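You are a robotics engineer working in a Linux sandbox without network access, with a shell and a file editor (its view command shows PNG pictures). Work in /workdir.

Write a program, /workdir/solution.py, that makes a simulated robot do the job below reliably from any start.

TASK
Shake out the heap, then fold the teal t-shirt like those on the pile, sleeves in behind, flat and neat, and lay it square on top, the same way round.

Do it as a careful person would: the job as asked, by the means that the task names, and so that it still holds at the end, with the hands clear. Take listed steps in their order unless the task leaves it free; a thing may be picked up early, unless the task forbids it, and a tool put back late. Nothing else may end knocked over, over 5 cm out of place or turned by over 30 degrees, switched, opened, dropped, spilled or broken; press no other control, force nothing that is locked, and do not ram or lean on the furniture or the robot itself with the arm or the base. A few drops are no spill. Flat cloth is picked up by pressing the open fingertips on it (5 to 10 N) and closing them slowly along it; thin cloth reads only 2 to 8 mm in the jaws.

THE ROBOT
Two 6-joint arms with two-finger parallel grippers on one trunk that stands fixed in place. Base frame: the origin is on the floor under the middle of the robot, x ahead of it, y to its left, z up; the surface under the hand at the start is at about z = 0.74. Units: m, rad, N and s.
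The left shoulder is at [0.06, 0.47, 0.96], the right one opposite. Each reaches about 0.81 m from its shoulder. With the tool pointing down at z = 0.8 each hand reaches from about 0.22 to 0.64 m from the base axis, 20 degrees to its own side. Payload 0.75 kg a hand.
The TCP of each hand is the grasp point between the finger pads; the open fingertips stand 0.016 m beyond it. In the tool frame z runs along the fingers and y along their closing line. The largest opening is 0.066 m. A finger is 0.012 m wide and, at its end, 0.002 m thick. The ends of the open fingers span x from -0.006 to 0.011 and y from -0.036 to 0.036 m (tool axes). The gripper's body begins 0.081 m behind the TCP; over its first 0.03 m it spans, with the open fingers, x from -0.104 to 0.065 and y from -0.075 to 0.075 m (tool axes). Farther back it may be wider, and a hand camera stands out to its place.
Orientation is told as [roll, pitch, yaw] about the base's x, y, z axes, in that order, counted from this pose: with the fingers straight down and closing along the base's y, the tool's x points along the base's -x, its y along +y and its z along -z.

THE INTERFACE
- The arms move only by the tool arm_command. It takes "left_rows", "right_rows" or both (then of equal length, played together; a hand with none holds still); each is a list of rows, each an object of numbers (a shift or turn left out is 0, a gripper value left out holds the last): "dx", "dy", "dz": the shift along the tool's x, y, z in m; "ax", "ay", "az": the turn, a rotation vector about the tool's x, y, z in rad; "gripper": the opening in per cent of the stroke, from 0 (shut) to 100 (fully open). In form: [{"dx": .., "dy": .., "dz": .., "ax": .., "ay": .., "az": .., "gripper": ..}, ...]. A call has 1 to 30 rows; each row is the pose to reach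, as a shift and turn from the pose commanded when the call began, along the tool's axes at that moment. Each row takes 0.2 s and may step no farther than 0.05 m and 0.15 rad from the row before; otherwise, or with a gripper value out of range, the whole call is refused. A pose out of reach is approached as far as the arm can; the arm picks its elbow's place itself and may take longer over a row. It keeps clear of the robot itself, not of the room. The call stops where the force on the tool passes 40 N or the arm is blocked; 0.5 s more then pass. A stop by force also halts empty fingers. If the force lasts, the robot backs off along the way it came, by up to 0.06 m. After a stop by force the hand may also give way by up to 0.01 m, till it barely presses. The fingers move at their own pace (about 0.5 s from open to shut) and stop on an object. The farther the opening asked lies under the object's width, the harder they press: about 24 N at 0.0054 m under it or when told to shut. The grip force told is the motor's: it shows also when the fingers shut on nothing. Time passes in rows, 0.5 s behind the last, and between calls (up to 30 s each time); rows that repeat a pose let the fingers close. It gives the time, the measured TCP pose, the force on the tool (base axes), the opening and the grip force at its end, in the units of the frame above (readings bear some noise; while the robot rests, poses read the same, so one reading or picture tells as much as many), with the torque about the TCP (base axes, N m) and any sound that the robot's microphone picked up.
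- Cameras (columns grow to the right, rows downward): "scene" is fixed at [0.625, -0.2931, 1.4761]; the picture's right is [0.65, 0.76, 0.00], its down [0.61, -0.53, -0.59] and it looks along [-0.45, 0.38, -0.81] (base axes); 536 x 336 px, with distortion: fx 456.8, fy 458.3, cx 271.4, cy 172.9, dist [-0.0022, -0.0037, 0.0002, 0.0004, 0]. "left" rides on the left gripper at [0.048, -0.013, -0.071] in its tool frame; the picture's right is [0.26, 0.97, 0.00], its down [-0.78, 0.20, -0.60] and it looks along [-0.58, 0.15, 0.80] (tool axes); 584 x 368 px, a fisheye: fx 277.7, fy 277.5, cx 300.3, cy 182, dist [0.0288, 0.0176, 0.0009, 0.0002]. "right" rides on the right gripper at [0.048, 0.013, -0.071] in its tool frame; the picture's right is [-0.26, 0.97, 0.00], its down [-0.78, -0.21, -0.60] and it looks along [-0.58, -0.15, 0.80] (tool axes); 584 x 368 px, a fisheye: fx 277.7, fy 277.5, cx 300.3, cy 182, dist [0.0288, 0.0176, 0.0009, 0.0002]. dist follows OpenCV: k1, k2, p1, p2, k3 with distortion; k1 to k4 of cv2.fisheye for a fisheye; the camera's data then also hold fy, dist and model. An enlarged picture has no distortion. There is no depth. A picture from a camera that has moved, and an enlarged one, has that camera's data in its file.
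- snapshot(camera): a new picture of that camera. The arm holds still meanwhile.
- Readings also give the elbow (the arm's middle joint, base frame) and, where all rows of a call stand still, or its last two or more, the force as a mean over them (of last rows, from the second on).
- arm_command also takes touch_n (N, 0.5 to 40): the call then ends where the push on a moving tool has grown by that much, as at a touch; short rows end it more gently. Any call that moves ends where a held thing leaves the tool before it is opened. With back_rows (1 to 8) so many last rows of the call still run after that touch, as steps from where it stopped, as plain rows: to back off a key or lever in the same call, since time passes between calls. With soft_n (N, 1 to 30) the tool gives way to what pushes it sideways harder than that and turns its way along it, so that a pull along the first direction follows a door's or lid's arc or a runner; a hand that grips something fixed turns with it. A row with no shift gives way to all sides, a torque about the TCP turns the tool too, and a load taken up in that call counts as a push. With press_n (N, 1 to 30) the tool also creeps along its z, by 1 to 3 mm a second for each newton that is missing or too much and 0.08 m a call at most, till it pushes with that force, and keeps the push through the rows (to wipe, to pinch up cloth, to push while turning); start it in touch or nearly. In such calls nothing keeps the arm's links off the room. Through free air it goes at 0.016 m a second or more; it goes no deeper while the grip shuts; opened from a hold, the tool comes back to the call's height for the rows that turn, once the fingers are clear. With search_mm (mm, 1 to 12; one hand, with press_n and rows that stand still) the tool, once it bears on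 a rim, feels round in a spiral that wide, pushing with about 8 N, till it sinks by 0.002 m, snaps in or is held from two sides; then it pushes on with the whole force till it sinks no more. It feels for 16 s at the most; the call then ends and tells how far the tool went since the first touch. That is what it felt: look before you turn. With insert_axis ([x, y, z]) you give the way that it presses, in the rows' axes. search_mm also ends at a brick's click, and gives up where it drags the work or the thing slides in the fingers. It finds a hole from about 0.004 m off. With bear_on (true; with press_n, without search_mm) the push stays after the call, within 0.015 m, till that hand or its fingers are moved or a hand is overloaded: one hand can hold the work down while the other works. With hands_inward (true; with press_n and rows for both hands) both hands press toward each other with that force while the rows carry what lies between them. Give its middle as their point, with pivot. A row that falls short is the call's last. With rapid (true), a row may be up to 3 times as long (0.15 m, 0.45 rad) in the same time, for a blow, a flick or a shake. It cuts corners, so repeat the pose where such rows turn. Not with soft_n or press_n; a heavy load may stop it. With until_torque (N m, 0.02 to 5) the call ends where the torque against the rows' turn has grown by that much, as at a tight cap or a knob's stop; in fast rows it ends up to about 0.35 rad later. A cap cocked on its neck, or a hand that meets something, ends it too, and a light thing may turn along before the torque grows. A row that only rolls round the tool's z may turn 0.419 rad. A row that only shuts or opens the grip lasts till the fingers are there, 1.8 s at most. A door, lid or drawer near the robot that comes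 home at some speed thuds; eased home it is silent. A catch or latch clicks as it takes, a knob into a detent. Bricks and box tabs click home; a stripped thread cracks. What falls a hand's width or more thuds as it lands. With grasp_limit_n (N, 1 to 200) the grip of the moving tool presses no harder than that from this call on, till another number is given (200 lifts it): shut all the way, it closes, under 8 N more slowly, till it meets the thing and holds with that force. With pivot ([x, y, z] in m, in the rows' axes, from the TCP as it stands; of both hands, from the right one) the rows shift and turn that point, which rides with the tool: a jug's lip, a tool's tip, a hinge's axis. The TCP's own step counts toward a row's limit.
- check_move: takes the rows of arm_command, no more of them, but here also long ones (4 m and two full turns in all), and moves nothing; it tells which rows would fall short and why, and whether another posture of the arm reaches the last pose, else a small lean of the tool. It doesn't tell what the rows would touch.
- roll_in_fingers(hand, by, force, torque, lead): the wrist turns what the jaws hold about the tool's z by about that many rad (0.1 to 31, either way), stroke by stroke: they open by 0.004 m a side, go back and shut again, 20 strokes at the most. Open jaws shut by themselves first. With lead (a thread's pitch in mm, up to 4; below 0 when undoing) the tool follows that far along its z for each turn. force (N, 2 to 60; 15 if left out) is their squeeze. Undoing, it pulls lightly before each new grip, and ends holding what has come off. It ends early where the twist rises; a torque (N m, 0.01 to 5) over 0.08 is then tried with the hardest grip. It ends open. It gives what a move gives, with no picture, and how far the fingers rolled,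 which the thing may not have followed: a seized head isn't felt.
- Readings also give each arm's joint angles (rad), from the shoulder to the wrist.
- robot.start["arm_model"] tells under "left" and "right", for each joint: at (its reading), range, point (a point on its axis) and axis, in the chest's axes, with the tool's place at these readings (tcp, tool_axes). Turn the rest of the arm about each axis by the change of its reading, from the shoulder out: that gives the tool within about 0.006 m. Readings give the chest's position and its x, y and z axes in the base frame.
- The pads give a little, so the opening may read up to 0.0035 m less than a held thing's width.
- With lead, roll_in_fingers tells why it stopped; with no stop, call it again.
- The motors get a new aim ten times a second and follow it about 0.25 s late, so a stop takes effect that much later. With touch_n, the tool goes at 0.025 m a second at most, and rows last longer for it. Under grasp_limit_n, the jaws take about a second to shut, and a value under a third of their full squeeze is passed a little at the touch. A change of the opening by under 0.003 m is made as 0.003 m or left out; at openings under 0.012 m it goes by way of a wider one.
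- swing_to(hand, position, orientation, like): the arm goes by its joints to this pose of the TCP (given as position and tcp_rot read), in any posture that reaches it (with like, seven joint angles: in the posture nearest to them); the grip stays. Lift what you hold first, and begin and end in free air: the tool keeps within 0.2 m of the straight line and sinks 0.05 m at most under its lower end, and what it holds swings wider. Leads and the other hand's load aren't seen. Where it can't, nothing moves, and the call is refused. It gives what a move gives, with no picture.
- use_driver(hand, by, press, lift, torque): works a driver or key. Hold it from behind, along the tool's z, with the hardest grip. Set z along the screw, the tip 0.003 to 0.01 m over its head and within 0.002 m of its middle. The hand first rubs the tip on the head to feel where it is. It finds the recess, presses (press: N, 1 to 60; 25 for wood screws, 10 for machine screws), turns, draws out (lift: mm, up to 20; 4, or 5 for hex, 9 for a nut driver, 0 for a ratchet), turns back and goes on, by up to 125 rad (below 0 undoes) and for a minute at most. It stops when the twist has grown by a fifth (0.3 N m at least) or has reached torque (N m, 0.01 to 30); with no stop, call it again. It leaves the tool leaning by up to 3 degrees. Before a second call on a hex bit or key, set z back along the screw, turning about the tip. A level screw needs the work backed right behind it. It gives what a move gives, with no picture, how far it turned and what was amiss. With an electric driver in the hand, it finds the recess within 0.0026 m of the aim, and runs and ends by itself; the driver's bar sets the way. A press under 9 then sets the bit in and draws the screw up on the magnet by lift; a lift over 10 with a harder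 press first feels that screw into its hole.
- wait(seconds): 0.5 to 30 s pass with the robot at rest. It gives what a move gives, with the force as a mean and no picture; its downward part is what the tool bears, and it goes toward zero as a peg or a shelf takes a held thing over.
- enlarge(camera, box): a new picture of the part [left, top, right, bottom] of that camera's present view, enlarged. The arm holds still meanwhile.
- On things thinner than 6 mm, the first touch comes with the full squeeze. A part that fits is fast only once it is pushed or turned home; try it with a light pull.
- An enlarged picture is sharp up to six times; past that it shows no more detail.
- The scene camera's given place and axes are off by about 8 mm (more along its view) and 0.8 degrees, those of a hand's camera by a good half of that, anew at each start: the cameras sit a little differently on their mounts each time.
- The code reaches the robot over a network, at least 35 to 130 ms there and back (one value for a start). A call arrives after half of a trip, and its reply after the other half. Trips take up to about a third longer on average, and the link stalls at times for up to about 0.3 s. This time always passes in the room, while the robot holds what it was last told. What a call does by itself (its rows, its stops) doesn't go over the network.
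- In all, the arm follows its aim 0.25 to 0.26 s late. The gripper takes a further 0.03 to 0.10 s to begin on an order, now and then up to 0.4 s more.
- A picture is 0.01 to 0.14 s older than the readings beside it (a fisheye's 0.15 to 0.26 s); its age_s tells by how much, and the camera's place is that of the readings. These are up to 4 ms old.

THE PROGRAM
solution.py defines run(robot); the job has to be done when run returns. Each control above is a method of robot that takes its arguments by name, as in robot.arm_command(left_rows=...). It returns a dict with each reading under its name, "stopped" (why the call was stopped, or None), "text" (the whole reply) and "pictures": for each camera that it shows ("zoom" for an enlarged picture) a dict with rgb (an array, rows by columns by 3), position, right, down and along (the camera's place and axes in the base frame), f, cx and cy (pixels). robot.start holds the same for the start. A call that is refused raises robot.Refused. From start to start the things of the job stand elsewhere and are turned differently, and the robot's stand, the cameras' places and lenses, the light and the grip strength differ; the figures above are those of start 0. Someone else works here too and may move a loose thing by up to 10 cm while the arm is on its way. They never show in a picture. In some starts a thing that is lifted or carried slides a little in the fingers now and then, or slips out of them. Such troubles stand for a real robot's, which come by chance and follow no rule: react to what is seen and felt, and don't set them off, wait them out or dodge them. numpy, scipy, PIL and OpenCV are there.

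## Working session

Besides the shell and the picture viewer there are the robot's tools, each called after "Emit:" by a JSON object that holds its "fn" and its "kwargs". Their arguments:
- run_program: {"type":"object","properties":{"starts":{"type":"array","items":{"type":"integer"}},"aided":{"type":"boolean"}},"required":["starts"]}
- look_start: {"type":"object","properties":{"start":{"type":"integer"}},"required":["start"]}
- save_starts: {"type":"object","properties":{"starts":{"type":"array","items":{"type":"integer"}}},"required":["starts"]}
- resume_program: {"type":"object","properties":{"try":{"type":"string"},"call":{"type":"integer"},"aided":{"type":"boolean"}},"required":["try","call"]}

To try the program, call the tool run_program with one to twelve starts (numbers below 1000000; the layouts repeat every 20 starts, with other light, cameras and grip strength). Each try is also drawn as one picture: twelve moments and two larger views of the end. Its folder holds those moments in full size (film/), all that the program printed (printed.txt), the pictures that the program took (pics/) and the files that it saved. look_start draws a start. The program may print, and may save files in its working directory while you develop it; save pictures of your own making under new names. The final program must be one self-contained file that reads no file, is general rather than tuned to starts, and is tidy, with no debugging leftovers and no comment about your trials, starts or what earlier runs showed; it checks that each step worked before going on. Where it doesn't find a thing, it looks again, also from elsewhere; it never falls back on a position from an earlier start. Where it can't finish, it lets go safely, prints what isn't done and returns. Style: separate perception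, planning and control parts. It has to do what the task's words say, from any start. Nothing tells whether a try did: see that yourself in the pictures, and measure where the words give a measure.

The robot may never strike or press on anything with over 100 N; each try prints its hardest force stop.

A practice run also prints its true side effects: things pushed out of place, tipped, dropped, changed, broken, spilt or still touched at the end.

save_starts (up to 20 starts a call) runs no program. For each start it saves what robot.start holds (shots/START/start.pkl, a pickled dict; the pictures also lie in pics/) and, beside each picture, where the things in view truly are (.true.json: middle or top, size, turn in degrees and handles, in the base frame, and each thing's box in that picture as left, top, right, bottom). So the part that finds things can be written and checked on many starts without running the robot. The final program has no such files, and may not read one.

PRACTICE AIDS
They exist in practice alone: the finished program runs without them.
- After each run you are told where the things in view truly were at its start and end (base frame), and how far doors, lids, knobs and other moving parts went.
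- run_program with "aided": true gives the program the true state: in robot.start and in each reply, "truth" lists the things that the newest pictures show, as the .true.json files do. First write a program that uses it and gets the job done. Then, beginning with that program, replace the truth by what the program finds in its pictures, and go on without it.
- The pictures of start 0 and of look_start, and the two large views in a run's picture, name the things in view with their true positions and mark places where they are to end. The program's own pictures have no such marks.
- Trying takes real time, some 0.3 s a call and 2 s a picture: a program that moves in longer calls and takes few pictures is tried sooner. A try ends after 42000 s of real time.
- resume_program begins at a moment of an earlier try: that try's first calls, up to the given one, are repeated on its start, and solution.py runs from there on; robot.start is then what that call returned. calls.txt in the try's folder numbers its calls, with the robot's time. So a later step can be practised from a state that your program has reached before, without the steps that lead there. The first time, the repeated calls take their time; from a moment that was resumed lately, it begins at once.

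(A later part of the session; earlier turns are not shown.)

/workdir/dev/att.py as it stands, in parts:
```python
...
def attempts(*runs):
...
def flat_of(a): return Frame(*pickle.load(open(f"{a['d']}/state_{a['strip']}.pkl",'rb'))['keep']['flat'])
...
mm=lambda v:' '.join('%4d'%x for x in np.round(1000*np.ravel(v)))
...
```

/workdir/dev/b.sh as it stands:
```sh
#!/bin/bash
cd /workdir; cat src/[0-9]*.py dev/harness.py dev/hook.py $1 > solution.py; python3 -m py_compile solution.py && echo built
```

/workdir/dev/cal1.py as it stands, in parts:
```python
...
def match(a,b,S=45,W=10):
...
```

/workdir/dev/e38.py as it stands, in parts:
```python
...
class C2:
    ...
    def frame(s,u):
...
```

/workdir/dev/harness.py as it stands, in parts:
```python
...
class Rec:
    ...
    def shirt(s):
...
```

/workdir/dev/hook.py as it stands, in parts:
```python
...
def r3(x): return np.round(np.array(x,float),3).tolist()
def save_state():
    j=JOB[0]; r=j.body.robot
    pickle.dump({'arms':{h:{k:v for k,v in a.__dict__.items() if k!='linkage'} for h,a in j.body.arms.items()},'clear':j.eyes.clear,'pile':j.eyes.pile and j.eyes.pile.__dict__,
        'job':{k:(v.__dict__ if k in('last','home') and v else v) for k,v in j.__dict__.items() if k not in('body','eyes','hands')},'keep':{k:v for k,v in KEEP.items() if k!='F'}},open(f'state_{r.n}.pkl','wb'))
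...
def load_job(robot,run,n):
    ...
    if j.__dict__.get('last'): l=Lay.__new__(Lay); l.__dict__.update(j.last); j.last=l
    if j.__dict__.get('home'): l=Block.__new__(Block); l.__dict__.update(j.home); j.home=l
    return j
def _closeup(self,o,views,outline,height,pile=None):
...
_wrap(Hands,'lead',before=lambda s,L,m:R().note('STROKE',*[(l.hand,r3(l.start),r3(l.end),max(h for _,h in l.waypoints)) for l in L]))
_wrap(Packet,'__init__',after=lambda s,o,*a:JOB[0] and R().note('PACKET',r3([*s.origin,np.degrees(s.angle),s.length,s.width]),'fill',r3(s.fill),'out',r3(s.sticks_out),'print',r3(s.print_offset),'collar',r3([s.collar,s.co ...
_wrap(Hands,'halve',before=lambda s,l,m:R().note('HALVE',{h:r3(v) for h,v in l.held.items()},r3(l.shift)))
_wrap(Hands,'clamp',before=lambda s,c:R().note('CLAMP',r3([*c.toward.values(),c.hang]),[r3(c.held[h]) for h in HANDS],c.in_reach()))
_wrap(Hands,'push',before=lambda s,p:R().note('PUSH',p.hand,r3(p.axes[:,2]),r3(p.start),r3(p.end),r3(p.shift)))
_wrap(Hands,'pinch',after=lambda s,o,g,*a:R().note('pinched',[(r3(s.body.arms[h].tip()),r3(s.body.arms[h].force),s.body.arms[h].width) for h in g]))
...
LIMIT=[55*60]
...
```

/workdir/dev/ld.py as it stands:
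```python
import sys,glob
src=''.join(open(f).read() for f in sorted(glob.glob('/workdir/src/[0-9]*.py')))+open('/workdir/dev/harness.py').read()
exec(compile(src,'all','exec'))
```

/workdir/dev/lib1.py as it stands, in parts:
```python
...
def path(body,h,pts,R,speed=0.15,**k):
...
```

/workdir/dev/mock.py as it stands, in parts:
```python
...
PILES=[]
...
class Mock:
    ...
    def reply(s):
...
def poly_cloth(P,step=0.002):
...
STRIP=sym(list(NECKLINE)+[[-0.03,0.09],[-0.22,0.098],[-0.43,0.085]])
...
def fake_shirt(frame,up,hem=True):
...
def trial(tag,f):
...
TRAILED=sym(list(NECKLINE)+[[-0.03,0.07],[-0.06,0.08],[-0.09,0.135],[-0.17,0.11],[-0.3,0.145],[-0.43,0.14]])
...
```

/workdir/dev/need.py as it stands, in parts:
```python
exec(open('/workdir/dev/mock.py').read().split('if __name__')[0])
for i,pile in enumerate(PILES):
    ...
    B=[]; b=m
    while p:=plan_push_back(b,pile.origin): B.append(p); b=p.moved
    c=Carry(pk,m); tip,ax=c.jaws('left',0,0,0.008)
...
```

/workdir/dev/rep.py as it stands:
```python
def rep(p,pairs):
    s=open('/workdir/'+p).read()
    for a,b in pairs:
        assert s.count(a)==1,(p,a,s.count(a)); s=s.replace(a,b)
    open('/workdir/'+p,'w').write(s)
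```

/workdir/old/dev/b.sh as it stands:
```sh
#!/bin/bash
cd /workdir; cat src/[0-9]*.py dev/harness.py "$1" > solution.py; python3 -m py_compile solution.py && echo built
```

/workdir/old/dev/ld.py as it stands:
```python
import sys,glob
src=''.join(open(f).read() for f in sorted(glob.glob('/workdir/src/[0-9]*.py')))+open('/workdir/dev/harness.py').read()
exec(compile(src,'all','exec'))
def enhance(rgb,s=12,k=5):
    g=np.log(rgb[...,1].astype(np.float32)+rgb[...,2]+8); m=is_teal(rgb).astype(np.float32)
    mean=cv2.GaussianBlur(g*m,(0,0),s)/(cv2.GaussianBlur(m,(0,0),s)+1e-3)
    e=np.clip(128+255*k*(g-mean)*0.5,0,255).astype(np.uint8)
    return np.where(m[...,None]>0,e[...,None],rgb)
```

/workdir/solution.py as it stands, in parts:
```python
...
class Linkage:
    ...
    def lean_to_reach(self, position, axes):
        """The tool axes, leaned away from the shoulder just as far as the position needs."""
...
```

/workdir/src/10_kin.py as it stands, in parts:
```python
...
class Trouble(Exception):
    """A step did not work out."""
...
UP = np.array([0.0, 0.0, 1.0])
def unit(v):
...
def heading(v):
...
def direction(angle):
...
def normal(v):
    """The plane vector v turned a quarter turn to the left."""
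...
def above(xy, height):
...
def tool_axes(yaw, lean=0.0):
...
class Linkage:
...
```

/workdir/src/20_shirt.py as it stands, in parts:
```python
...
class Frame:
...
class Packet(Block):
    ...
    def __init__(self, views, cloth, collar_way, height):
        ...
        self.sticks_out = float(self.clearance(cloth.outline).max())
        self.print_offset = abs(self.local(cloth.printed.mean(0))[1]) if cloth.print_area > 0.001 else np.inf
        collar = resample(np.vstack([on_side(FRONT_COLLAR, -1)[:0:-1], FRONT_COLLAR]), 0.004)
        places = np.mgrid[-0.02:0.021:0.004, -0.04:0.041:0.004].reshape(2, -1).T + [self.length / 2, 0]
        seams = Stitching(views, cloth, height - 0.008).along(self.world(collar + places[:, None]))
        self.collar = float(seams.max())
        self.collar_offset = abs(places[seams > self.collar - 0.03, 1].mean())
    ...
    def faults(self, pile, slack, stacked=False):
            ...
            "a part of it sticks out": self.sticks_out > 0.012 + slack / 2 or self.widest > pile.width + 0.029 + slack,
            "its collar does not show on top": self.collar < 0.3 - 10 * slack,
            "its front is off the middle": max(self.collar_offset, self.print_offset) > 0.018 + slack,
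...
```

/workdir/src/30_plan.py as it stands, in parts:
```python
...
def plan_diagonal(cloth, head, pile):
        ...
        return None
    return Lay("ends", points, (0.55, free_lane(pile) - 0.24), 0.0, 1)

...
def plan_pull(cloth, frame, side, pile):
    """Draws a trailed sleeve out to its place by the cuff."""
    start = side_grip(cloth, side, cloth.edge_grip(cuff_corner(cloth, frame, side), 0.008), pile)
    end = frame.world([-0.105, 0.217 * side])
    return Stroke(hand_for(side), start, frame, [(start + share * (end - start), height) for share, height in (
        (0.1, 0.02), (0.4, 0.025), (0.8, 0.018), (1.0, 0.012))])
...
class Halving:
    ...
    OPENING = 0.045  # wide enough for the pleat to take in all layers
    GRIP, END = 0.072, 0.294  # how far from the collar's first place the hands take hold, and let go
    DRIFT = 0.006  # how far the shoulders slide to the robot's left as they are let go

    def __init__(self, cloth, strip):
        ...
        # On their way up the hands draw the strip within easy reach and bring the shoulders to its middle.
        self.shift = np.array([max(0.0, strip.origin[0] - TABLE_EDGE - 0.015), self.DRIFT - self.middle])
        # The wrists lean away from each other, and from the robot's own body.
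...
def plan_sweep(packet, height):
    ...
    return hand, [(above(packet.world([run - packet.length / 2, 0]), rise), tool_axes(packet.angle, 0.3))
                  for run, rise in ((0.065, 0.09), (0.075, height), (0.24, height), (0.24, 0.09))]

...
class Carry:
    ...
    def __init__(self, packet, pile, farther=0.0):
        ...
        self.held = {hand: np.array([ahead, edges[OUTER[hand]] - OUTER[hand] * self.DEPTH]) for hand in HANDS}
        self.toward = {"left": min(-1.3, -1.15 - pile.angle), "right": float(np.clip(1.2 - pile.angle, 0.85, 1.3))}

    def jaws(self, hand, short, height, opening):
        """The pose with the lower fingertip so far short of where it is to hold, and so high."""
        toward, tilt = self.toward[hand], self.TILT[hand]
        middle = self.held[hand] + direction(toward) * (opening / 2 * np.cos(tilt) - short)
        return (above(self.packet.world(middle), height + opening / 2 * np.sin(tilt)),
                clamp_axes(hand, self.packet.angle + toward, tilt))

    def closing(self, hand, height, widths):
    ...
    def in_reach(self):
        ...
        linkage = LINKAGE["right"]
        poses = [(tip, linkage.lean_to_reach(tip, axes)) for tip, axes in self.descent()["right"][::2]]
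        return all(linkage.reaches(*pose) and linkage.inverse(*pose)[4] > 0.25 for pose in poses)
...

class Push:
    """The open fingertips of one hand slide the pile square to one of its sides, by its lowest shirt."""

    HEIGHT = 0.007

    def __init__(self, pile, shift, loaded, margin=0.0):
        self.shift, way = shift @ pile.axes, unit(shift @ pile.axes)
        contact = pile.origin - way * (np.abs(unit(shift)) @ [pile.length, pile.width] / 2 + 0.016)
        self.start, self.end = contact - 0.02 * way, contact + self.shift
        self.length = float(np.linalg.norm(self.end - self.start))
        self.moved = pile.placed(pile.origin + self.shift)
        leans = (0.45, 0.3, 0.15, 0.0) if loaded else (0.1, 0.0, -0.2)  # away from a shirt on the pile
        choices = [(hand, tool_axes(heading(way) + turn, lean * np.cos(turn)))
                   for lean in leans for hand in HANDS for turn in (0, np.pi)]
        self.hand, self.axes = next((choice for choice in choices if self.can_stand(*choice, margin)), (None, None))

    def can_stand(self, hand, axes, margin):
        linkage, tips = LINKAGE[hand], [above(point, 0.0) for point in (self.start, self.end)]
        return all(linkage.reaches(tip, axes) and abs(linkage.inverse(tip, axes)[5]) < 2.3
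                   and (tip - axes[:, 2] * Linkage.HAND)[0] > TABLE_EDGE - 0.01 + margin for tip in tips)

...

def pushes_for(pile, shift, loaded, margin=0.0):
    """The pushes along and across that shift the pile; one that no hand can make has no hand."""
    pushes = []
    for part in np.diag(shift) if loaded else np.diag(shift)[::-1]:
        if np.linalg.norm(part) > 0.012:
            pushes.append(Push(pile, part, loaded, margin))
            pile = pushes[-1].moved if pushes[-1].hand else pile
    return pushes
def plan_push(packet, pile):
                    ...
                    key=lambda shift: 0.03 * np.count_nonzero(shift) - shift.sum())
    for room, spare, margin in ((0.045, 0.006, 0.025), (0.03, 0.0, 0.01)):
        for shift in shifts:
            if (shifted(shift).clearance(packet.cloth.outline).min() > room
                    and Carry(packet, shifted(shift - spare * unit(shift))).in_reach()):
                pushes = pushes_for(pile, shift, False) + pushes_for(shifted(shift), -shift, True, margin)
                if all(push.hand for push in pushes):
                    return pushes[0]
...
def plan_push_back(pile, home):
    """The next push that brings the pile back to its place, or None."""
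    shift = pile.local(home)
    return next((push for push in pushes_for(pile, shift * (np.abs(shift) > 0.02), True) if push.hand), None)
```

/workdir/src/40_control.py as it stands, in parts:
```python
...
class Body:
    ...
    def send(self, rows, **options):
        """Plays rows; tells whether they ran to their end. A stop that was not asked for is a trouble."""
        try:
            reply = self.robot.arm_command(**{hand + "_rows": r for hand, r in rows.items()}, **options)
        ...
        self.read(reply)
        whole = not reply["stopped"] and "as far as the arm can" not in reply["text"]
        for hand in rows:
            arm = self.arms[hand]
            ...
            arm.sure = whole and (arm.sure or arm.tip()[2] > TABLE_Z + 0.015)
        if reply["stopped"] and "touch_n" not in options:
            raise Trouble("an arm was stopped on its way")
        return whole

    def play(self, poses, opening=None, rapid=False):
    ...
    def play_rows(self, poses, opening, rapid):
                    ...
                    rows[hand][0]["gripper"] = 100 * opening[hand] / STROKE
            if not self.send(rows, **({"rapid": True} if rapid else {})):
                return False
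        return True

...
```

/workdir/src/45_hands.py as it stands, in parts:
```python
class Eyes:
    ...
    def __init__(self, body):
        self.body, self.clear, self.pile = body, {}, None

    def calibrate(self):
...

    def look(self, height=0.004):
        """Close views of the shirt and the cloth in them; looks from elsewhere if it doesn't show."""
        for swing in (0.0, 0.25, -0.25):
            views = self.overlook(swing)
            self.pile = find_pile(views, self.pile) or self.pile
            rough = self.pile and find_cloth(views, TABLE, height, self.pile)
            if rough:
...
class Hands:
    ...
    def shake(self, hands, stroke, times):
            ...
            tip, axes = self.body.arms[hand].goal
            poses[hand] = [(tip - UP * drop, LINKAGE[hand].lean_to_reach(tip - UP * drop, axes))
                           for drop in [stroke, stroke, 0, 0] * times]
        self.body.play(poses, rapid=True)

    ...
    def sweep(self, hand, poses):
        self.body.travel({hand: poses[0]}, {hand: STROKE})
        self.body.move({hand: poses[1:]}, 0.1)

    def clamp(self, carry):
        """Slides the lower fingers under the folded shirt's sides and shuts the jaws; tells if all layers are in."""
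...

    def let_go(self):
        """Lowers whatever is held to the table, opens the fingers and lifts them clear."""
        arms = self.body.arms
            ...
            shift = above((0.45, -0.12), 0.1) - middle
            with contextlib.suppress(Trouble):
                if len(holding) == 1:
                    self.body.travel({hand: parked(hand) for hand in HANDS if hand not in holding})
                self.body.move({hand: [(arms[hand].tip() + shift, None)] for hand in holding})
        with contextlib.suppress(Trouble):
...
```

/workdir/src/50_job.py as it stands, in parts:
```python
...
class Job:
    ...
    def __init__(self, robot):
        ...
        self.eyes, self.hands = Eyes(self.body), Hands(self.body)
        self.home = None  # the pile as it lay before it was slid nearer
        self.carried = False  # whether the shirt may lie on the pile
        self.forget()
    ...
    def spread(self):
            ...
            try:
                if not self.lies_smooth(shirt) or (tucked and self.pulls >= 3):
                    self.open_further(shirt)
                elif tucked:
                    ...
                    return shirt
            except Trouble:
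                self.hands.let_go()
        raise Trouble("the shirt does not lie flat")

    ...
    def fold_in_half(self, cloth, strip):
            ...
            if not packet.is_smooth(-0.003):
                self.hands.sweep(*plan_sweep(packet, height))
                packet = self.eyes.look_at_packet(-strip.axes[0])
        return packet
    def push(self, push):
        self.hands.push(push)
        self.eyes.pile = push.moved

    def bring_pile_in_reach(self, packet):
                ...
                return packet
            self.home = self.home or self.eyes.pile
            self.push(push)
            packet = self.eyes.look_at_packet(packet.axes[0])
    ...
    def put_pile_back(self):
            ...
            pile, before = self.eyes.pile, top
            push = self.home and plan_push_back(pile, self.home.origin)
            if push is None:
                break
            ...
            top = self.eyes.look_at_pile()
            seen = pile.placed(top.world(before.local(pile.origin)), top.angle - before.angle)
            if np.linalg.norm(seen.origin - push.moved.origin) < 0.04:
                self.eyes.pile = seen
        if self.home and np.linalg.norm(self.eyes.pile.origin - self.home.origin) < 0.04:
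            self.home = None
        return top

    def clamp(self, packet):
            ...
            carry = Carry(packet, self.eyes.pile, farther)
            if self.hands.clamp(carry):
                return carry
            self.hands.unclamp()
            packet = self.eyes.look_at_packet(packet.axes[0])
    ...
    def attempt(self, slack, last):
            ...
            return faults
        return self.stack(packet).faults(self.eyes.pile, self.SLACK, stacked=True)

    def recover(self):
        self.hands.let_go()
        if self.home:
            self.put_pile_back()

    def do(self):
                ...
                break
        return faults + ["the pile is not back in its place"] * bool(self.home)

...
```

```bash
cd /workdir && cat > /tmp/p2.py <<'EOF'
import sys; sys.path.insert(0,'/workdir/dev')
from rep import rep
rep('src/40_control.py',[
('''        """Plays rows; tells whether they ran to their end. A stop that was not asked for is a trouble."""
''','''        """Plays rows; tells whether they were stopped, and whether one fell short."""
'''),
('''        whole = not reply["stopped"] and "as far as the arm can" not in reply["text"]
''','''        stopped, short = bool(reply["stopped"]), "as far as the arm can" in reply["text"]
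        whole = not (stopped or short)
'''),
('''        if reply["stopped"] and "touch_n" not in options:
            raise Trouble("an arm was stopped on its way")
        return whole
''','''        return stopped, short
'''),
('''            if not self.send(rows, **({"rapid": True} if rapid else {})):
                return False
''','''            stopped, short = self.send(rows, **({"rapid": True} if rapid else {}))
            if stopped:
                raise Trouble("an arm was stopped on its way")
            if short:
                return False
'''),
])
rep('src/45_hands.py',[
('''            poses[hand] = [(tip - UP * drop, LINKAGE[hand].lean_to_reach(tip - UP * drop, axes))
                           for drop in [stroke, stroke, 0, 0] * times]
''','''            poses[hand] = [LINKAGE[hand].ease(tip - UP * drop, axes) for drop in [stroke, stroke, 0, 0] * times]
'''),
('''        self.body, self.clear, self.pile = body, {}, None
''','''        self.body, self.clear = body, {}
        self.pile = self.home = None  # the pile as it lies, and as it is to be left
        self.presumed = False  # whether it was pushed since it was last seen
'''),
('''    def look(self, height=0.004):
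''','''    def presume(self, pile):
        self.pile, self.presumed = pile, True

    def track_pile(self, views):
        """Finds the pile; it belongs where it is first seen, or where someone else puts it."""
        if pile := find_pile(views, self.pile):
            if self.pile is None or (np.linalg.norm(pile.origin - self.pile.origin) > 0.05 and not self.presumed):
                self.home = pile
            self.pile, self.presumed = pile, False

    def look(self, height=0.004):
'''),
('''            self.pile = find_pile(views, self.pile) or self.pile
''','''            self.track_pile(views)
'''),
('''        self.body.travel({hand: poses[0]}, {hand: STROKE})
        self.body.move({hand: poses[1:]}, 0.1)
''','''        self.body.travel({hand: poses[0]}, {hand: STROKE})
        self.body.move({hand: poses[1:-1]}, 0.1)
        self.body.move({hand: poses[-1:]})
'''),
])
rep('src/30_plan.py',[
('poses = [(tip, linkage.lean_to_reach(tip, axes)) for tip, axes in self.descent()["right"][::2]]',
 'poses = [(tip, linkage.ease(tip, axes)[1]) for tip, axes in self.descent()["right"][::2]]'),
('(0.55, free_lane(pile) - 0.24)','(0.55, free_lane(pile) - 0.265)'),
('''    """Draws a trailed sleeve out to its place by the cuff."""
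''','''    """Draws a trailed sleeve out to its place by the cuff; both places give way to the pile."""
'''),
('''    end = frame.world([-0.105, 0.217 * side])
''','''    aside = next((aside for aside in np.arange(0.0, 0.03, 0.003)
                  if pile.clearance(frame.world([-0.105, aside - 0.217])) > 0.035), 0.03)
    end = frame.world([-0.105, aside + 0.217 * side])
'''),
('''    GRIP, END = 0.072, 0.294  # how far from the collar's first place the hands take hold, and let go
    DRIFT = 0.006  # how far the shoulders slide to the robot's left as they are let go
''','''    GRIP, END = 0.072, 0.284  # how far from the collar's first place the hands take hold, and let go
'''),
('self.DRIFT - self.middle','-self.middle'),
('''                  for run, rise in ((0.065, 0.09), (0.075, height), (0.24, height), (0.24, 0.09))]''',
 '''                  for run, rise in ((0.065, 0.09), (0.075, height), (0.228, height), (0.228, 0.09), (0.13, 0.16))]'''),
('''        self.toward = {"left": min(-1.3, -1.15 - pile.angle), "right": float(np.clip(1.2 - pile.angle, 0.85, 1.3))}
''','''        self.toward = {"left": min(-1.3, -1.15 - pile.angle), "right": float(np.clip(1.2 - pile.angle, 0.85, 1.3))}
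'''),
('''        toward, tilt = self.toward[hand], self.TILT[hand]
        middle = self.held[hand] + direction(toward) * (opening / 2 * np.cos(tilt) - short)
        return (above(self.packet.world(middle), height + opening / 2 * np.sin(tilt)),
                clamp_axes(hand, self.packet.angle + toward, tilt))
''','''        toward, held = self.packet.angle + self.toward[hand], self.packet.world(self.held[hand])
        axes = LINKAGE[hand].ease(above(held, 0.0), clamp_axes(hand, toward, self.TILT[hand]))[1]
        upward = axes[:, 1] * np.sign(axes[2, 1])
        return above(held - short * direction(toward), height) + opening / 2 * upward, axes
'''),
])
s=open('/workdir/src/30_plan.py').read()
a=s.index('class Push:'); b=s.index('    def can_stand(')
s=s[:a]+'''class Push:
    """The open fingertips of one hand slide the pile square to one of its sides, by its lowest shirt."""

    HEIGHT = 0.007
    # Stances, the best first: how far the wrist leans away from the pile, and how far off the middle it pushes.
    BARE = [(0.1, 0.0), (0.0, 0.0), (-0.2, 0.0)]
    LOADED = [(0.45, 0.0), (0.3, 0.0), (0.15, 0.0), (0.0, 0.0)]
    CRAMPED = LOADED + [(lean, aside) for lean in (0.0, -0.1, -0.2) for aside in (0.0, 0.02, -0.02)]

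    def __init__(self, pile, shift, stances, margin=0.0):
        self.shift, way = shift @ pile.axes, unit(shift @ pile.axes)
        self.length = float(np.linalg.norm(shift)) + 0.02
        self.moved = pile.placed(pile.origin + self.shift)
        behind = pile.origin - way * (np.abs(unit(shift)) @ [pile.length, pile.width] / 2 + 0.036)
        choices = [(hand, behind + aside * normal(way), tool_axes(heading(way) + turn, lean * np.cos(turn)))
                   for lean, aside in stances for hand in HANDS for turn in (0, np.pi)]
        self.hand, self.start, self.axes = next(
            (choice for choice in choices if self.can_stand(*choice, margin)), (None, None, None))

'''+s[b:]
open('/workdir/src/30_plan.py','w').write(s)
rep('src/30_plan.py',[
('''    def can_stand(self, hand, axes, margin):
        linkage, tips = LINKAGE[hand], [above(point, 0.0) for point in (self.start, self.end)]
''','''    def can_stand(self, hand, start, axes, margin):
        linkage, tips = LINKAGE[hand], [above(start + run * unit(self.shift), 0.0) for run in (0.0, self.length)]
'''),
('''def pushes_for(pile, shift, loaded, margin=0.0):
    """The pushes along and across that shift the pile; one that no hand can make has no hand."""
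    pushes = []
    for part in np.diag(shift) if loaded else np.diag(shift)[::-1]:
        if np.linalg.norm(part) > 0.012:
            pushes.append(Push(pile, part, loaded, margin))
''','''def pushes_for(pile, shifts, stances, margin=0.0):
    """The pushes that make the shifts one after the other; one that no hand can make has no hand."""
    pushes = []
    for shift in shifts:
        if np.linalg.norm(shift) > 0.012:
            pushes.append(Push(pile, shift, stances, margin))
'''),
('''                pushes = pushes_for(pile, shift, False) + pushes_for(shifted(shift), -shift, True, margin)
''','''                pushes = (pushes_for(pile, np.diag(shift)[::-1], Push.BARE)
                          + pushes_for(shifted(shift), np.diag(-shift), Push.LOADED, margin))
'''),
('''    shift = pile.local(home)
    return next((push for push in pushes_for(pile, shift * (np.abs(shift) > 0.02), True) if push.hand), None)
''','''    shift = pile.local(home.origin)
    if np.linalg.norm(shift) < 0.028:
        return None
    shifts = np.diag(shift * (np.abs(shift) > 0.018))
    plans = [pushes_for(pile, shifts[::order], stances) for stances in (Push.LOADED, Push.CRAMPED) for order in (1, -1)]
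    best = min(plans, key=lambda pushes: sum(push.length for push in pushes if not push.hand))
    return next((push for push in best if push.hand), None)
'''),
])
rep('src/20_shirt.py',[
('''        self.print_offset = abs(self.local(cloth.printed.mean(0))[1]) if cloth.print_area > 0.001 else np.inf
''','''        ahead, left = self.local(cloth.printed.mean(0)) if cloth.print_area > 0.001 else (np.inf, np.inf)
        self.over_print, self.print_offset = self.length / 2 - ahead, abs(left)
'''),
('''        places = np.mgrid[-0.02:0.021:0.004, -0.04:0.041:0.004].reshape(2, -1).T + [self.length / 2, 0]
        seams = Stitching(views, cloth, height - 0.008).along(self.world(collar + places[:, None]))
''','''        places = np.mgrid[-0.008:0.029:0.004, -0.04:0.041:0.004].reshape(2, -1).T + [self.length / 2, 0]
        stitching = Stitching(views, cloth, height - 0.008)
        seams = np.max([stitching.along(self.world(collar * scale + places[:, None]))
                        for scale in itertools.product((1.0, 0.8), (1.0, 0.85))], 0)
'''),
('''self.collar < 0.3 - 10 * slack,''','''self.collar < 0.33 - 10 * slack or self.over_print < 0.12 - slack,'''),
])
rep('src/50_job.py',[
('''        self.home = None  # the pile as it lay before it was slid nearer
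''',''),
('''        self.eyes.pile = push.moved
''','''        self.eyes.presume(push.moved)
'''),
('''            self.home = self.home or self.eyes.pile
''',''),
('''            push = self.home and plan_push_back(pile, self.home.origin)
''','''            push = plan_push_back(pile, self.eyes.home)
'''),
('''            seen = pile.placed(top.world(before.local(pile.origin)), top.angle - before.angle)
            if np.linalg.norm(seen.origin - push.moved.origin) < 0.04:
                self.eyes.pile = seen
        if self.home and np.linalg.norm(self.eyes.pile.origin - self.home.origin) < 0.04:
            self.home = None
''','''            if max(abs(top.length - before.length), abs(top.width - before.width)) < 0.03:
                self.eyes.presume(pile.placed(top.world(before.local(pile.origin)), top.angle - before.angle))
'''),
('''faults(self.eyes.pile, self.SLACK, stacked=True)''','''faults(self.eyes.pile, (slack + self.SLACK) / 2, stacked=True)'''),
('''    def recover(self):
        self.hands.let_go()
        if self.home:
''','''    def pile_is_astray(self):
        return bool(self.eyes.pile) and np.linalg.norm(self.eyes.pile.origin - self.eyes.home.origin) > 0.04

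    def recover(self):
        self.hands.let_go()
        if self.pile_is_astray():
'''),
('''        return faults + ["the pile is not back in its place"] * bool(self.home)''',
 '''        return faults + ["the pile is not back in its place"] if self.pile_is_astray() else faults'''),
])
rep('dev/hook.py',[
("r3(p.start),r3(p.end),r3(p.shift))","r3(p.start),r3(p.pose(p.length,0)[0][:2]),r3(p.shift))"),
("'pile':j.eyes.pile and j.eyes.pile.__dict__,","'pile':j.eyes.pile and j.eyes.pile.__dict__,'home':j.eyes.home and j.eyes.home.__dict__,"),
("    if j.__dict__.get('home'): l=Block.__new__(Block); l.__dict__.update(j.home); j.home=l\n","    l=j.eyes.home=Block.__new__(Block); l.__dict__.update(d.get('home') or d['job'].get('home') or d['pile']); j.eyes.presumed=True\n"),
("'print',r3(s.print_offset),","'print',r3(s.print_offset),'overprint',r3(s.over_print),"),
("{h:r3(v) for h,v in l.held.items()},r3(l.shift)","r3([l.middle,l.half]),r3(l.shift)"),
])
rep('dev/need.py',[("plan_push_back(b,pile.origin)","plan_push_back(b,pile)")])
EOF
cp -r src /tmp/src_before; python3 /tmp/p2.py && time python3 dev/need.py
```

```text
0 [0.407 0.291] 15 [-0.   -0.08] 1 1 [0. 0.] zone 0.025 0.1
1 [0.45  0.252] 8 [-0.   -0.05] 1 1 [-0.  0.] zone 0.008 0.1
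2 [0.475 0.264] -17 [ 0.    -0.035] 1 1 [0. 0.] zone -0.007 0.0
3 [0.47  0.241] 25 [-0.075  0.   ] 1 1 [0. 0.] zone 0.041 0.1
4 [0.428 0.276] 19 [-0.035 -0.05 ] 2 2 [0. 0.] zone 0.034 0.3
5 [0.471 0.277] -4 [-0.    -0.065] 1 1 [0. 0.] zone -0.008 0.1
6 [0.465 0.288] -3 [ 0.   -0.07] 1 1 [0. 0.] zone -0.007 0.1
7 [0.418 0.252] -11 [0. 0.] 0 0 [0. 0.] zone 0.029 0.0
8 [0.433 0.272] -14 [ 0.   -0.02] 1 0 [-0.005 -0.019] zone 0.015 0.0
9 [0.388 0.261] 5 [-0.    -0.015] 1 0 [ 0.001 -0.015] zone 0.055 0.0
10 [0.45  0.281] 31 [-0.095 -0.02 ] 2 1 [ 0.01  -0.017] zone 0.06 0.5
11 [0.412 0.29 ] 13 [ 0.   -0.08] 1 1 [0. 0.] zone 0.017 0.1
12 [0.442 0.287] -4 [-0.    -0.055] 1 1 [0. 0.] zone 0.01 0.1
13 [0.425 0.279] -15 [ 0.   -0.02] 1 0 [-0.005 -0.019] zone 0.023 0.0
14 [0.407 0.251] 8 [ 0.    -0.015] 1 0 [ 0.002 -0.015] zone 0.053 0.0
15 [0.469 0.253] -16 [ 0.   -0.02] 1 0 [-0.006 -0.019] zone 0.014 0.0
16 [0.422 0.276] -22 [-0.    -0.015] 1 0 [-0.006 -0.014] zone 0.04 0.0
17 [0.473 0.298] -9 [ 0.   -0.07] 1 1 [0. 0.] zone -0.013 0.3
18 [0.45  0.282] 25 [-0.085 -0.025] 2 1 [ 0.011 -0.023] zone 0.061 0.6
19 [0.471 0.303] 0 [ 0.   -0.09] 1 1 [0. 0.] zone -0.013 0.5
real	0m16.029s
user	0m16.062s
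sys	0m0.095s
```

```bash
cd /workdir && cat > /tmp/p3.py <<'EOF'
import sys; sys.path.insert(0,'/workdir/dev')
from rep import rep
rep('src/45_hands.py',[
('''    def let_go(self):
''','''    @contextlib.contextmanager
    def or_let_go(self):
        """If the step within runs into trouble, the hands let go and the work goes on."""
        try:
            yield
        except Trouble:
            self.let_go()

    def let_go(self):
''')])
rep('src/50_job.py',[
('''            try:
                if not self.lies_smooth''','''            with self.hands.or_let_go():
                if not self.lies_smooth'''),
('''            except Trouble:
                self.hands.let_go()
        raise Trouble("the shirt does not lie flat")''','''        raise Trouble("the shirt does not lie flat")'''),
('''                self.hands.sweep(*plan_sweep(packet, height))
''','''                with self.hands.or_let_go():
                    self.hands.sweep(*plan_sweep(packet, height))
'''),
('''            if self.hands.clamp(carry):
                return carry
''','''            with contextlib.suppress(Trouble):
                if self.hands.clamp(carry):
                    return carry
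''')])
EOF
python3 /tmp/p3.py; cat > dev/need3.py <<'EOF'
exec(open('/workdir/dev/mock.py').read().split('if __name__')[0])
rng=np.random.default_rng(0)
for i,pile in enumerate(PILES):
    site=choose_site(pile); site=Frame(site.world([-0.02,0]),site.angle); res=[]; pull=[]; none=0; cr=0
    pk=Block(site.world([-0.26,0]),site.angle+np.pi,0.222,0.19); pk.cloth=poly_cloth(pk.corners())
    for k in range(12):
        m=pile.placed(pile.origin+rng.normal(0,0.006,2),rng.normal(0,0.07))
        try:
            for _ in range(6):
                p=plan_push(pk,m)
                if not p: break
                m=p.moved.placed(p.moved.origin+rng.normal(0,0.005,2),rng.normal(0,0.04))
        except Trouble: none+=1; continue
        c=Carry(pk,m); pull.append(max(np.linalg.norm(LINKAGE['right'].ease(*q)[0]-q[0]) for q in c.descent()['right']))
        b=m
        for _ in range(4):
            p=plan_push_back(b,pile)
            if not p: break
            b=p.moved.placed(p.moved.origin+rng.normal(0,0.005,2),rng.normal(0,0.04))
        res.append(np.linalg.norm(b.origin-pile.origin))
    print(i,pile.origin,round(np.degrees(pile.angle)),'none',none,'worst',round(max(res),3),'pull',round(max(pull),4))
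    for h in (0.027,0.021): trial('sweep',lambda H:H.sweep(*plan_sweep(pk,h)))
    sc=poly_cloth(site.world(STRIP)); st=Strip(sc,site); trial('halve',lambda H:H.halve(Halving(sc,st),sc.centre))
EOF
time python3 dev/need3.py
```

```text
0 [0.407 0.291] 15 none 0 worst 0.023 pull 0.0
1 [0.45  0.252] 8 none 0 worst 0.023 pull 0.0
2 [0.475 0.264] -17 none 0 worst 0.016 pull 0.0
3 [0.47  0.241] 25 none 0 worst 0.015 pull 0.0
4 [0.428 0.276] 19 none 0 worst 0.018 pull 0.0
5 [0.471 0.277] -4 none 0 worst 0.013 pull 0.0
6 [0.465 0.288] -3 none 0 worst 0.017 pull 0.0
7 [0.418 0.252] -11 none 0 worst 0.015 pull 0.0
8 [0.433 0.272] -14 none 0 worst 0.027 pull 0.0
9 [0.388 0.261] 5 none 0 worst 0.024 pull 0.0
10 [0.45  0.281] 31 none 1 worst 0.026 pull 0.0
11 [0.412 0.29 ] 13 none 0 worst 0.02 pull 0.0
12 [0.442 0.287] -4 none 0 worst 0.025 pull 0.0
13 [0.425 0.279] -15 none 0 worst 0.027 pull 0.0
14 [0.407 0.251] 8 none 0 worst 0.027 pull 0.0
15 [0.469 0.253] -16 none 0 worst 0.026 pull 0.0
16 [0.422 0.276] -22 none 0 worst 0.024 pull 0.0
17 [0.473 0.298] -9 none 0 worst 0.023 pull 0.0
18 [0.45  0.282] 25 none 0 worst 0.025 pull 0.0
19 [0.471 0.303] 0 none 1 worst 0.019 pull 0.0
real	0m55.362s
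user	0m55.456s
sys	0m0.069s
```

```bash
cd /workdir && cat > /tmp/p4.py <<'EOF'
import sys; sys.path.insert(0,'/workdir/dev')
from rep import rep
rep('src/30_plan.py',[
('''    for room, spare, margin in ((0.045, 0.006, 0.025), (0.03, 0.0, 0.01)):
''','''    for room, spare, stances, margin in ((0.045, 0.006, Push.LOADED, 0.025), (0.03, 0.0, Push.LOADED, 0.01),
                                         (0.015, 0.0, Push.CRAMPED, 0.0)):
'''),
('np.diag(-shift), Push.LOADED, margin))','np.diag(-shift), stances, margin))')])
EOF
python3 /tmp/p4.py; sed -e 's/for i,pile in enumerate(PILES):/for i,pile in [(i,PILES[i]) for i in (10,19,18,0,11)]:/' -e 's/range(12)/range(40)/' -e "s/except Trouble: none+=1; continue/except Trouble: none+=1; print('  ',m.origin,np.degrees(m.angle)); continue/" dev/need3.py > /tmp/n4.py; time python3 /tmp/n4.py
```

```text
10 [0.45  0.281] 31 none 0 worst 0.027 pull 0.0
19 [0.471 0.303] 0 none 0 worst 0.024 pull 0.0
18 [0.45  0.282] 25 none 0 worst 0.027 pull 0.0
0 [0.407 0.291] 15 none 0 worst 0.024 pull 0.0
11 [0.412 0.29 ] 13 none 0 worst 0.022 pull 0.0
real	1m29.566s
user	1m29.540s
sys	0m0.072s
```

```bash
cd /workdir && cat > dev/need4.py <<'EOF'
exec(open('/workdir/dev/mock.py').read().split('if __name__')[0])
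import re
n=0; pulls={}
for f in sorted(glob.glob('/workdir/runs/060_start*/log.txt')):
    for l in open(f):
        if '# LAY' in l:
            m=re.match(r"\s*# LAY (\w+) (\{.*\}) (\[.*?\]) ",l); pts={h:np.array(v) for h,v in eval(m[2]).items()}; a=eval(m[3])
            lay=Lay(m[1],pts,a[3:5],a[1],int(a[2])); n+=1
            trial(f.split('/')[-2][-4:]+m[1],lambda H:(H.take(lay,np.array([0.45,-0.1])),H.lay_out(lay)))
            lay.span=SPANS[lay.hold]
            pulls.setdefault((m[1],lay.lead),[]).append([max(np.linalg.norm(LINKAGE[h].ease(*P[h])[0]-P[h][0]) for h in HANDS) for P in lay.descent()+[{h:(above(p,0),ax) for h,(p,ax) in lay.landing().items()}]])
print(n)
for k,v in pulls.items(): print(k,len(v),np.mean(v,0),np.max(v,0))
for i,pile in enumerate(PILES):
    site=choose_site(pile); sh=fake_shirt(Frame(site.origin-[0.005,0],site.angle),False); m=sh.cloth.centre; w=[]
    for plan in (plan_trail,plan_sleeve,plan_flank):
        for side in SIDES:
            r=plan(sh.cloth,sh.flat,side,pile); trial(plan.__name__,lambda H:H.roll(r,m)); w.append(max(np.linalg.norm(LINKAGE[r.hand].ease(*P)[0]-P[0]) for P in r.over()+r.off()))
    S_=[plan_pull(poly_cloth(sh.flat.world(TRAILED)),sh.flat,side,pile) for side in SIDES]
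    trial('pull',lambda H:H.pull(S_,m)); print(i,np.round(w,3)[4:],'aside',round(sh.flat.local(S_[0].end)[1]-0.217,3),end=' | ')
EOF
time python3 dev/need4.py
```

```text
93
('ends', 1) 26 [0. 0. 0. 0. 0.] [0. 0. 0. 0. 0.]
('shoulders', 1) 14 [0. 0. 0. 0. 0.] [0. 0. 0. 0. 0.]
('shoulders', -1) 22 [0. 0. 0. 0. 0.] [0. 0. 0. 0. 0.]
('hem', 1) 31 [0. 0. 0. 0. 0.] [0. 0. 0. 0. 0.]
0 [0. 0.] aside 0.0 | 1 [0. 0.] aside 0.0 | 2 [0. 0.] aside -0.0 | 3 [0. 0.] aside -0.0 | 4 [0. 0.] aside 0.0 | 5 [0. 0.] aside -0.0 | 6 [0. 0.] aside -0.0 | 7 [0. 0.] aside 0.0 | 8 [0. 0.] aside -0.0 | 9 [0. 0.] aside 0.0 | 10 [0. 0.] aside 0.0 | 11 [0. 0.] aside 0.0 | 12 [0. 0.] aside -0.0 | 13 [0. 0.] aside -0.0 | 14 [0. 0.] aside -0.0 | 15 [0. 0.] aside 0.0 | 16 [0. 0.] aside 0.0 | 17 [0. 0.] aside 0.0 | 18 [0. 0.] aside 0.0 | 19 [0. 0.] aside -0.0 | 
real	0m49.686s
user	0m49.777s
sys	0m0.068s
```

```bash
cd /workdir && cat > dev/chk.py <<'EOF'
exec(open('/workdir/dev/att.py').read())
for a in attempts(*sys.argv[1:]):
    for k in ('swept','final'):
        if k not in a: continue
        V,c,p,t,x=look(a,k); F=flat_of(a)
        pk=Packet(V,c,p.axes[0] if k=='final' else -F.axes[0],x['height'])
        print(a['name'],k,mm([pk.length-p.length-0.008,pk.width-p.width-0.006,pk.over_print,pk.collar_offset,pk.print_offset,pk.sticks_out]),'col %.2f cr %.1f fill %.3f'%(pk.collar,1e4*pk.creases,pk.fill),('over'+mm(pk.overhang(p))) if k=='final' else '',[f[-18:] for f in pk.faults(p,0.0025*(k=='final'),k=='final')])
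EOF
python3 dev/chk.py 060
```

```text
100/0 swept   13    4  136    5    2    4 col 0.53 cr 0.1 fill 0.977  []
100/0 final   14    6  140    2    6    2 col 0.51 cr 0.1 fill 0.964 over  14 []
101/0 swept   10   -8  135   17    9    3 col 0.60 cr 0.4 fill 0.969  []
101/0 final   10    9  132    1    5    4 col 0.66 cr 2.1 fill 0.948 over  21 ['square on the pile']
102/1 swept    6  -21  134    7    5    6 col 0.57 cr 0.2 fill 0.977  ["of the pile's size"]
102/1 final   13   -1  145    8    4    3 col 0.81 cr 0.8 fill 0.944 over  16 []
103/0 swept    0    6  141    8    7    6 col 0.69 cr 0.8 fill 0.954  []
103/0 final   -3    5  136    1    0    4 col 0.83 cr 0.1 fill 0.970 over  11 []
105/0 swept    7   -4  144    6    1    6 col 0.49 cr 0.7 fill 0.925  []
105/0 final    1    6  138    6    3    6 col 0.66 cr 0.7 fill 0.959 over  11 []
110/0 swept   15   -7  136   16   11    4 col 0.66 cr 0.3 fill 0.958  []
110/1 swept   16    2  143    1   10    8 col 0.65 cr 0.3 fill 0.949  []
110/1 final   17    6  138    8    7    6 col 0.69 cr 0.1 fill 0.916 over  12 []
119/0 swept   21   -2  136    4   12    7 col 0.75 cr 0.3 fill 0.958  ["of the pile's size"]
119/1 swept   12    4  139    0    3    5 col 0.56 cr 0.3 fill 0.946  []
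119/1 final    4   -6  135    3    2    9 col 0.89 cr 1.4 fill 0.971 over  18 ['it is not smooth']
93/0 swept    7    6  129   12    4    5 col 0.77 cr 0.1 fill 0.972  []
93/0 final    7    6  137   14   13    4 col 0.59 cr 0.5 fill 0.951 over  13 []
94/0 swept   21    1  142   11    3    3 col 0.54 cr 0.6 fill 0.963  ["of the pile's size"]
94/1 swept    6    6  139    0    8    6 col 0.58 cr 0.6 fill 0.970  []
96/0 swept    0    1  132    1   11   11 col 0.53 cr 0.4 fill 0.975  []
96/0 final    6    1  143    9    5   14 col 0.92 cr 0.7 fill 0.957 over  15 ['t of it sticks out']
97/1 swept    6    1  135    3    5    7 col 0.53 cr 0.4 fill 0.960  []
97/1 final    3    7  136    1    4    4 col 0.65 cr 0.2 fill 0.971 over  16 []
```

```bash
cd /workdir && cat > dev/v61.py <<'EOF'
def vary(n):
    LIMIT[0]=125*60; Job.ATTEMPTS=3
EOF
awk 'length>120{print FILENAME": "FNR}' src/*.py; mkdir -p old/v061 && cp src/*.py old/v061/; dev/b.sh dev/v61.py; df -h /workdir | tail -1
```

```text
built
/dev/vda        252G   18G   64G  22% /
```

Emit:
{"fn": "run_program", "kwargs": {"starts": [120,121,122,123,124,125,126,130,131,137,138,139], "aided": true}}

```text
start 120: the program ran to its end; ended at 394 s after 284 calls; force stops 0; side effects: none; picture: runs/061_start120/film.png
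truly, at the start (base frame, m): teal t-shirt middle [0.455, -0.054, 0.771], its own corners (two of the hem, then the upper outer ends) [[0.464, -0.014, 0.741], [0.483, -0.064, 0.742], [0.467, -0.174, 0.741], [0.399, -0.017, 0.741]], the middle of its top edge [0.455, -0.078, 0.783], 20% lying open; folded teal t-shirt middle [0.411, 0.292, 0.771], turned -75.0 degrees; folded teal t-shirt middle [0.421, 0.305, 0.75], turned -78.0 degrees
truly, at the end (base frame, m): teal t-shirt middle [0.403, 0.299, 0.794], its own corners (two of the hem, then the upper outer ends) [[0.477, 0.304, 0.791], [0.466, 0.286, 0.791], [0.4, 0.362, 0.8], [0.44, 0.296, 0.796]], the middle of its top edge [0.509, 0.342, 0.783], 28% lying open
The shirt lies folded on the pile.

start 121: the program ran to its end; ended at 878 s after 596 calls; force stops 0; side effects: none; picture: runs/061_start121/film.png
truly, at the start (base frame, m): teal t-shirt middle [0.464, -0.061, 0.772], its own corners (two of the hem, then the upper outer ends) [[0.376, -0.068, 0.742], [0.449, -0.056, 0.741], [0.509, -0.159, 0.741], [0.405, 0.015, 0.741]], the middle of its top edge [0.551, -0.084, 0.742], 21% lying open; folded teal t-shirt middle [0.454, 0.253, 0.771], turned -82.0 degrees; folded teal t-shirt middle [0.465, 0.264, 0.75], turned -84.0 degrees
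truly, at the end (base frame, m): teal t-shirt middle [0.441, 0.255, 0.794], its own corners (two of the hem, then the upper outer ends) [[0.497, 0.271, 0.79], [0.496, 0.252, 0.792], [0.465, 0.307, 0.798], [0.479, 0.258, 0.795]], the middle of its top edge [0.556, 0.281, 0.783], 28% lying open
The shirt lies folded on the pile.

start 122: the program ran to its end; ended at 865 s after 629 calls; force stops 0; side effects: none; picture: runs/061_start122/film.png
truly, at the start (base frame, m): teal t-shirt middle [0.455, -0.054, 0.771], its own corners (two of the hem, then the upper outer ends) [[0.464, -0.014, 0.741], [0.483, -0.064, 0.742], [0.467, -0.174, 0.741], [0.399, -0.017, 0.741]], the middle of its top edge [0.455, -0.078, 0.783], 20% lying open; folded teal t-shirt middle [0.479, 0.263, 0.771], turned -107.0 degrees; folded teal t-shirt middle [0.489, 0.265, 0.75], turned -109.0 degrees
truly, at the end (base frame, m): teal t-shirt middle [0.459, 0.256, 0.793], its own corners (two of the hem, then the upper outer ends) [[0.518, 0.246, 0.79], [0.503, 0.22, 0.793], [0.501, 0.292, 0.796], [0.489, 0.223, 0.79]], the middle of its top edge [0.572, 0.224, 0.788], 29% lying open
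The shirt lies folded on the pile.

start 123: the program ran to its end; ended at 1039 s after 786 calls; force stops 0; side effects: none; picture: runs/061_start123/film.png
truly, at the start (base frame, m): teal t-shirt middle [0.463, -0.061, 0.772], its own corners (two of the hem, then the upper outer ends) [[0.376, -0.068, 0.742], [0.449, -0.056, 0.741], [0.509, -0.159, 0.741], [0.405, 0.015, 0.741]], the middle of its top edge [0.551, -0.084, 0.742], 21% lying open; folded teal t-shirt middle [0.475, 0.243, 0.771], turned -65.0 degrees; folded teal t-shirt middle [0.482, 0.249, 0.75], turned -68.0 degrees
truly, at the end (base frame, m): teal t-shirt middle [0.387, -0.298, 0.756], its own corners (two of the hem, then the upper outer ends) [[0.397, -0.051, 0.742], [0.445, -0.271, 0.741], [0.444, -0.487, 0.756], [0.383, -0.175, 0.747]], the middle of its top edge [0.356, -0.313, 0.781], 34% lying open

start 124: the program ran to its end; ended at 493 s after 352 calls; force stops 0; side effects: none; picture: runs/061_start124/film.png
truly, at the start (base frame, m): teal t-shirt middle [0.455, -0.054, 0.771], its own corners (two of the hem, then the upper outer ends) [[0.464, -0.014, 0.741], [0.483, -0.064, 0.742], [0.467, -0.174, 0.741], [0.399, -0.017, 0.741]], the middle of its top edge [0.455, -0.078, 0.783], 20% lying open; folded teal t-shirt middle [0.432, 0.277, 0.771], turned -71.0 degrees; folded teal t-shirt middle [0.441, 0.287, 0.75], turned -74.0 degrees
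truly, at the end (base frame, m): teal t-shirt middle [0.413, 0.278, 0.793], its own corners (two of the hem, then the upper outer ends) [[0.472, 0.289, 0.79], [0.475, 0.258, 0.791], [0.433, 0.33, 0.795], [0.457, 0.275, 0.789]], the middle of its top edge [0.497, 0.308, 0.79], 29% lying open
The shirt lies folded on the pile.

start 125: the program ran to its end; ended at 411 s after 310 calls; force stops 0; side effects: none; picture: runs/061_start125/film.png
truly, at the start (base frame, m): teal t-shirt middle [0.475, -0.086, 0.771], its own corners (two of the hem, then the upper outer ends) [[0.466, -0.126, 0.741], [0.447, -0.076, 0.742], [0.463, 0.034, 0.741], [0.531, -0.123, 0.741]], the middle of its top edge [0.475, -0.062, 0.783], 20% lying open; folded teal t-shirt middle [0.475, 0.277, 0.771], turned -94.0 degrees; folded teal t-shirt middle [0.485, 0.276, 0.75], turned -97.0 degrees
truly, at the end (base frame, m): teal t-shirt middle [0.452, 0.265, 0.796], its own corners (two of the hem, then the upper outer ends) [[0.457, 0.191, 0.783], [0.515, 0.238, 0.787], [0.453, 0.294, 0.791], [0.47, 0.332, 0.796]], the middle of its top edge [0.575, 0.271, 0.788], 28% lying open
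The shirt lies folded on the pile.

start 126: the program ran to its end; ended at 574 s after 430 calls; force stops 0; side effects: none; picture: runs/061_start126/film.png
truly, at the start (base frame, m): teal t-shirt middle [0.455, -0.054, 0.771], its own corners (two of the hem, then the upper outer ends) [[0.464, -0.014, 0.741], [0.483, -0.064, 0.742], [0.467, -0.174, 0.741], [0.399, -0.017, 0.741]], the middle of its top edge [0.455, -0.078, 0.783], 20% lying open; folded teal t-shirt middle [0.469, 0.288, 0.771], turned -93.0 degrees; folded teal t-shirt middle [0.479, 0.288, 0.75], turned -96.0 degrees
truly, at the end (base frame, m): teal t-shirt middle [0.453, 0.291, 0.793], its own corners (two of the hem, then the upper outer ends) [[0.519, 0.301, 0.796], [0.508, 0.246, 0.791], [0.469, 0.331, 0.799], [0.485, 0.328, 0.793]], the middle of its top edge [0.557, 0.293, 0.793], 29% lying open
The shirt lies folded on the pile.

start 130: the program ran to its end; ended at 448 s after 338 calls; force stops 0; side effects: none; picture: runs/061_start130/film.png
truly, at the start (base frame, m): teal t-shirt middle [0.467, -0.079, 0.772], its own corners (two of the hem, then the upper outer ends) [[0.554, -0.072, 0.742], [0.481, -0.084, 0.741], [0.421, 0.019, 0.741], [0.525, -0.155, 0.741]], the middle of its top edge [0.379, -0.056, 0.742], 21% lying open; folded teal t-shirt middle [0.453, 0.283, 0.771], turned -59.0 degrees; folded teal t-shirt middle [0.459, 0.288, 0.75], turned -61.0 degrees
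truly, at the end (base frame, m): teal t-shirt middle [0.439, 0.287, 0.794], its own corners (two of the hem, then the upper outer ends) [[0.477, 0.329, 0.787], [0.497, 0.298, 0.791], [0.436, 0.323, 0.802], [0.456, 0.32, 0.793]], the middle of its top edge [0.526, 0.344, 0.785], 27% lying open
The shirt lies folded on the pile.

start 131: the program ran to its end; ended at 467 s after 346 calls; force stops 0; side effects: none; picture: runs/061_start131/film.png
truly, at the start (base frame, m): teal t-shirt middle [0.463, -0.061, 0.772], its own corners (two of the hem, then the upper outer ends) [[0.376, -0.068, 0.742], [0.449, -0.056, 0.741], [0.509, -0.159, 0.741], [0.405, 0.015, 0.741]], the middle of its top edge [0.551, -0.084, 0.742], 21% lying open; folded teal t-shirt middle [0.416, 0.291, 0.771], turned -77.0 degrees; folded teal t-shirt middle [0.426, 0.304, 0.75], turned -80.0 degrees
truly, at the end (base frame, m): teal t-shirt middle [0.404, 0.286, 0.793], its own corners (two of the hem, then the upper outer ends) [[0.456, 0.283, 0.787], [0.459, 0.259, 0.792], [0.418, 0.347, 0.802], [0.453, 0.283, 0.79]], the middle of its top edge [0.526, 0.305, 0.783], 29% lying open
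The shirt lies folded on the pile.

start 137: the program ran to its end; ended at 432 s after 326 calls; force stops 0; side effects: none; picture: runs/061_start137/film.png
truly, at the start (base frame, m): teal t-shirt middle [0.464, -0.061, 0.772], its own corners (two of the hem, then the upper outer ends) [[0.376, -0.068, 0.742], [0.449, -0.056, 0.741], [0.509, -0.159, 0.741], [0.405, 0.015, 0.741]], the middle of its top edge [0.551, -0.084, 0.742], 21% lying open; folded teal t-shirt middle [0.476, 0.297, 0.771], turned -99.0 degrees; folded teal t-shirt middle [0.486, 0.294, 0.75], turned -101.0 degrees
truly, at the end (base frame, m): teal t-shirt middle [0.463, 0.299, 0.793], its own corners (two of the hem, then the upper outer ends) [[0.528, 0.309, 0.787], [0.521, 0.249, 0.79], [0.474, 0.337, 0.795], [0.497, 0.286, 0.792]], the middle of its top edge [0.573, 0.276, 0.783], 29% lying open
The shirt lies folded on the pile.

start 138: the program ran to its end; ended at 592 s after 400 calls; force stops 0; side effects: none; picture: runs/061_start138/film.png
truly, at the start (base frame, m): teal t-shirt middle [0.455, -0.054, 0.771], its own corners (two of the hem, then the upper outer ends) [[0.464, -0.014, 0.741], [0.483, -0.064, 0.742], [0.467, -0.174, 0.741], [0.399, -0.017, 0.741]], the middle of its top edge [0.455, -0.078, 0.783], 20% lying open; folded teal t-shirt middle [0.454, 0.284, 0.771], turned -65.0 degrees; folded teal t-shirt middle [0.461, 0.29, 0.75], turned -68.0 degrees
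truly, at the end (base frame, m): teal t-shirt middle [0.446, 0.288, 0.794], its own corners (two of the hem, then the upper outer ends) [[0.505, 0.336, 0.795], [0.504, 0.299, 0.79], [0.445, 0.342, 0.795], [0.49, 0.301, 0.788]], the middle of its top edge [0.538, 0.354, 0.785], 29% lying open
The shirt lies folded on the pile.

start 139: the program ran to its end; ended at 626 s after 445 calls; force stops 0; side effects: none; picture: runs/061_start139/film.png
truly, at the start (base frame, m): teal t-shirt middle [0.455, -0.054, 0.771], its own corners (two of the hem, then the upper outer ends) [[0.464, -0.014, 0.741], [0.483, -0.064, 0.742], [0.467, -0.174, 0.741], [0.399, -0.017, 0.741]], the middle of its top edge [0.455, -0.078, 0.783], 20% lying open; folded teal t-shirt middle [0.475, 0.304, 0.771], turned -90.0 degrees; folded teal t-shirt middle [0.485, 0.307, 0.75], turned -92.0 degrees
truly, at the end (base frame, m): teal t-shirt middle [0.457, 0.308, 0.793], its own corners (two of the hem, then the upper outer ends) [[0.521, 0.297, 0.79], [0.511, 0.285, 0.789], [0.493, 0.363, 0.795], [0.502, 0.279, 0.791]], the middle of its top edge [0.57, 0.313, 0.791], 30% lying open
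The shirt lies folded on the pile.
```

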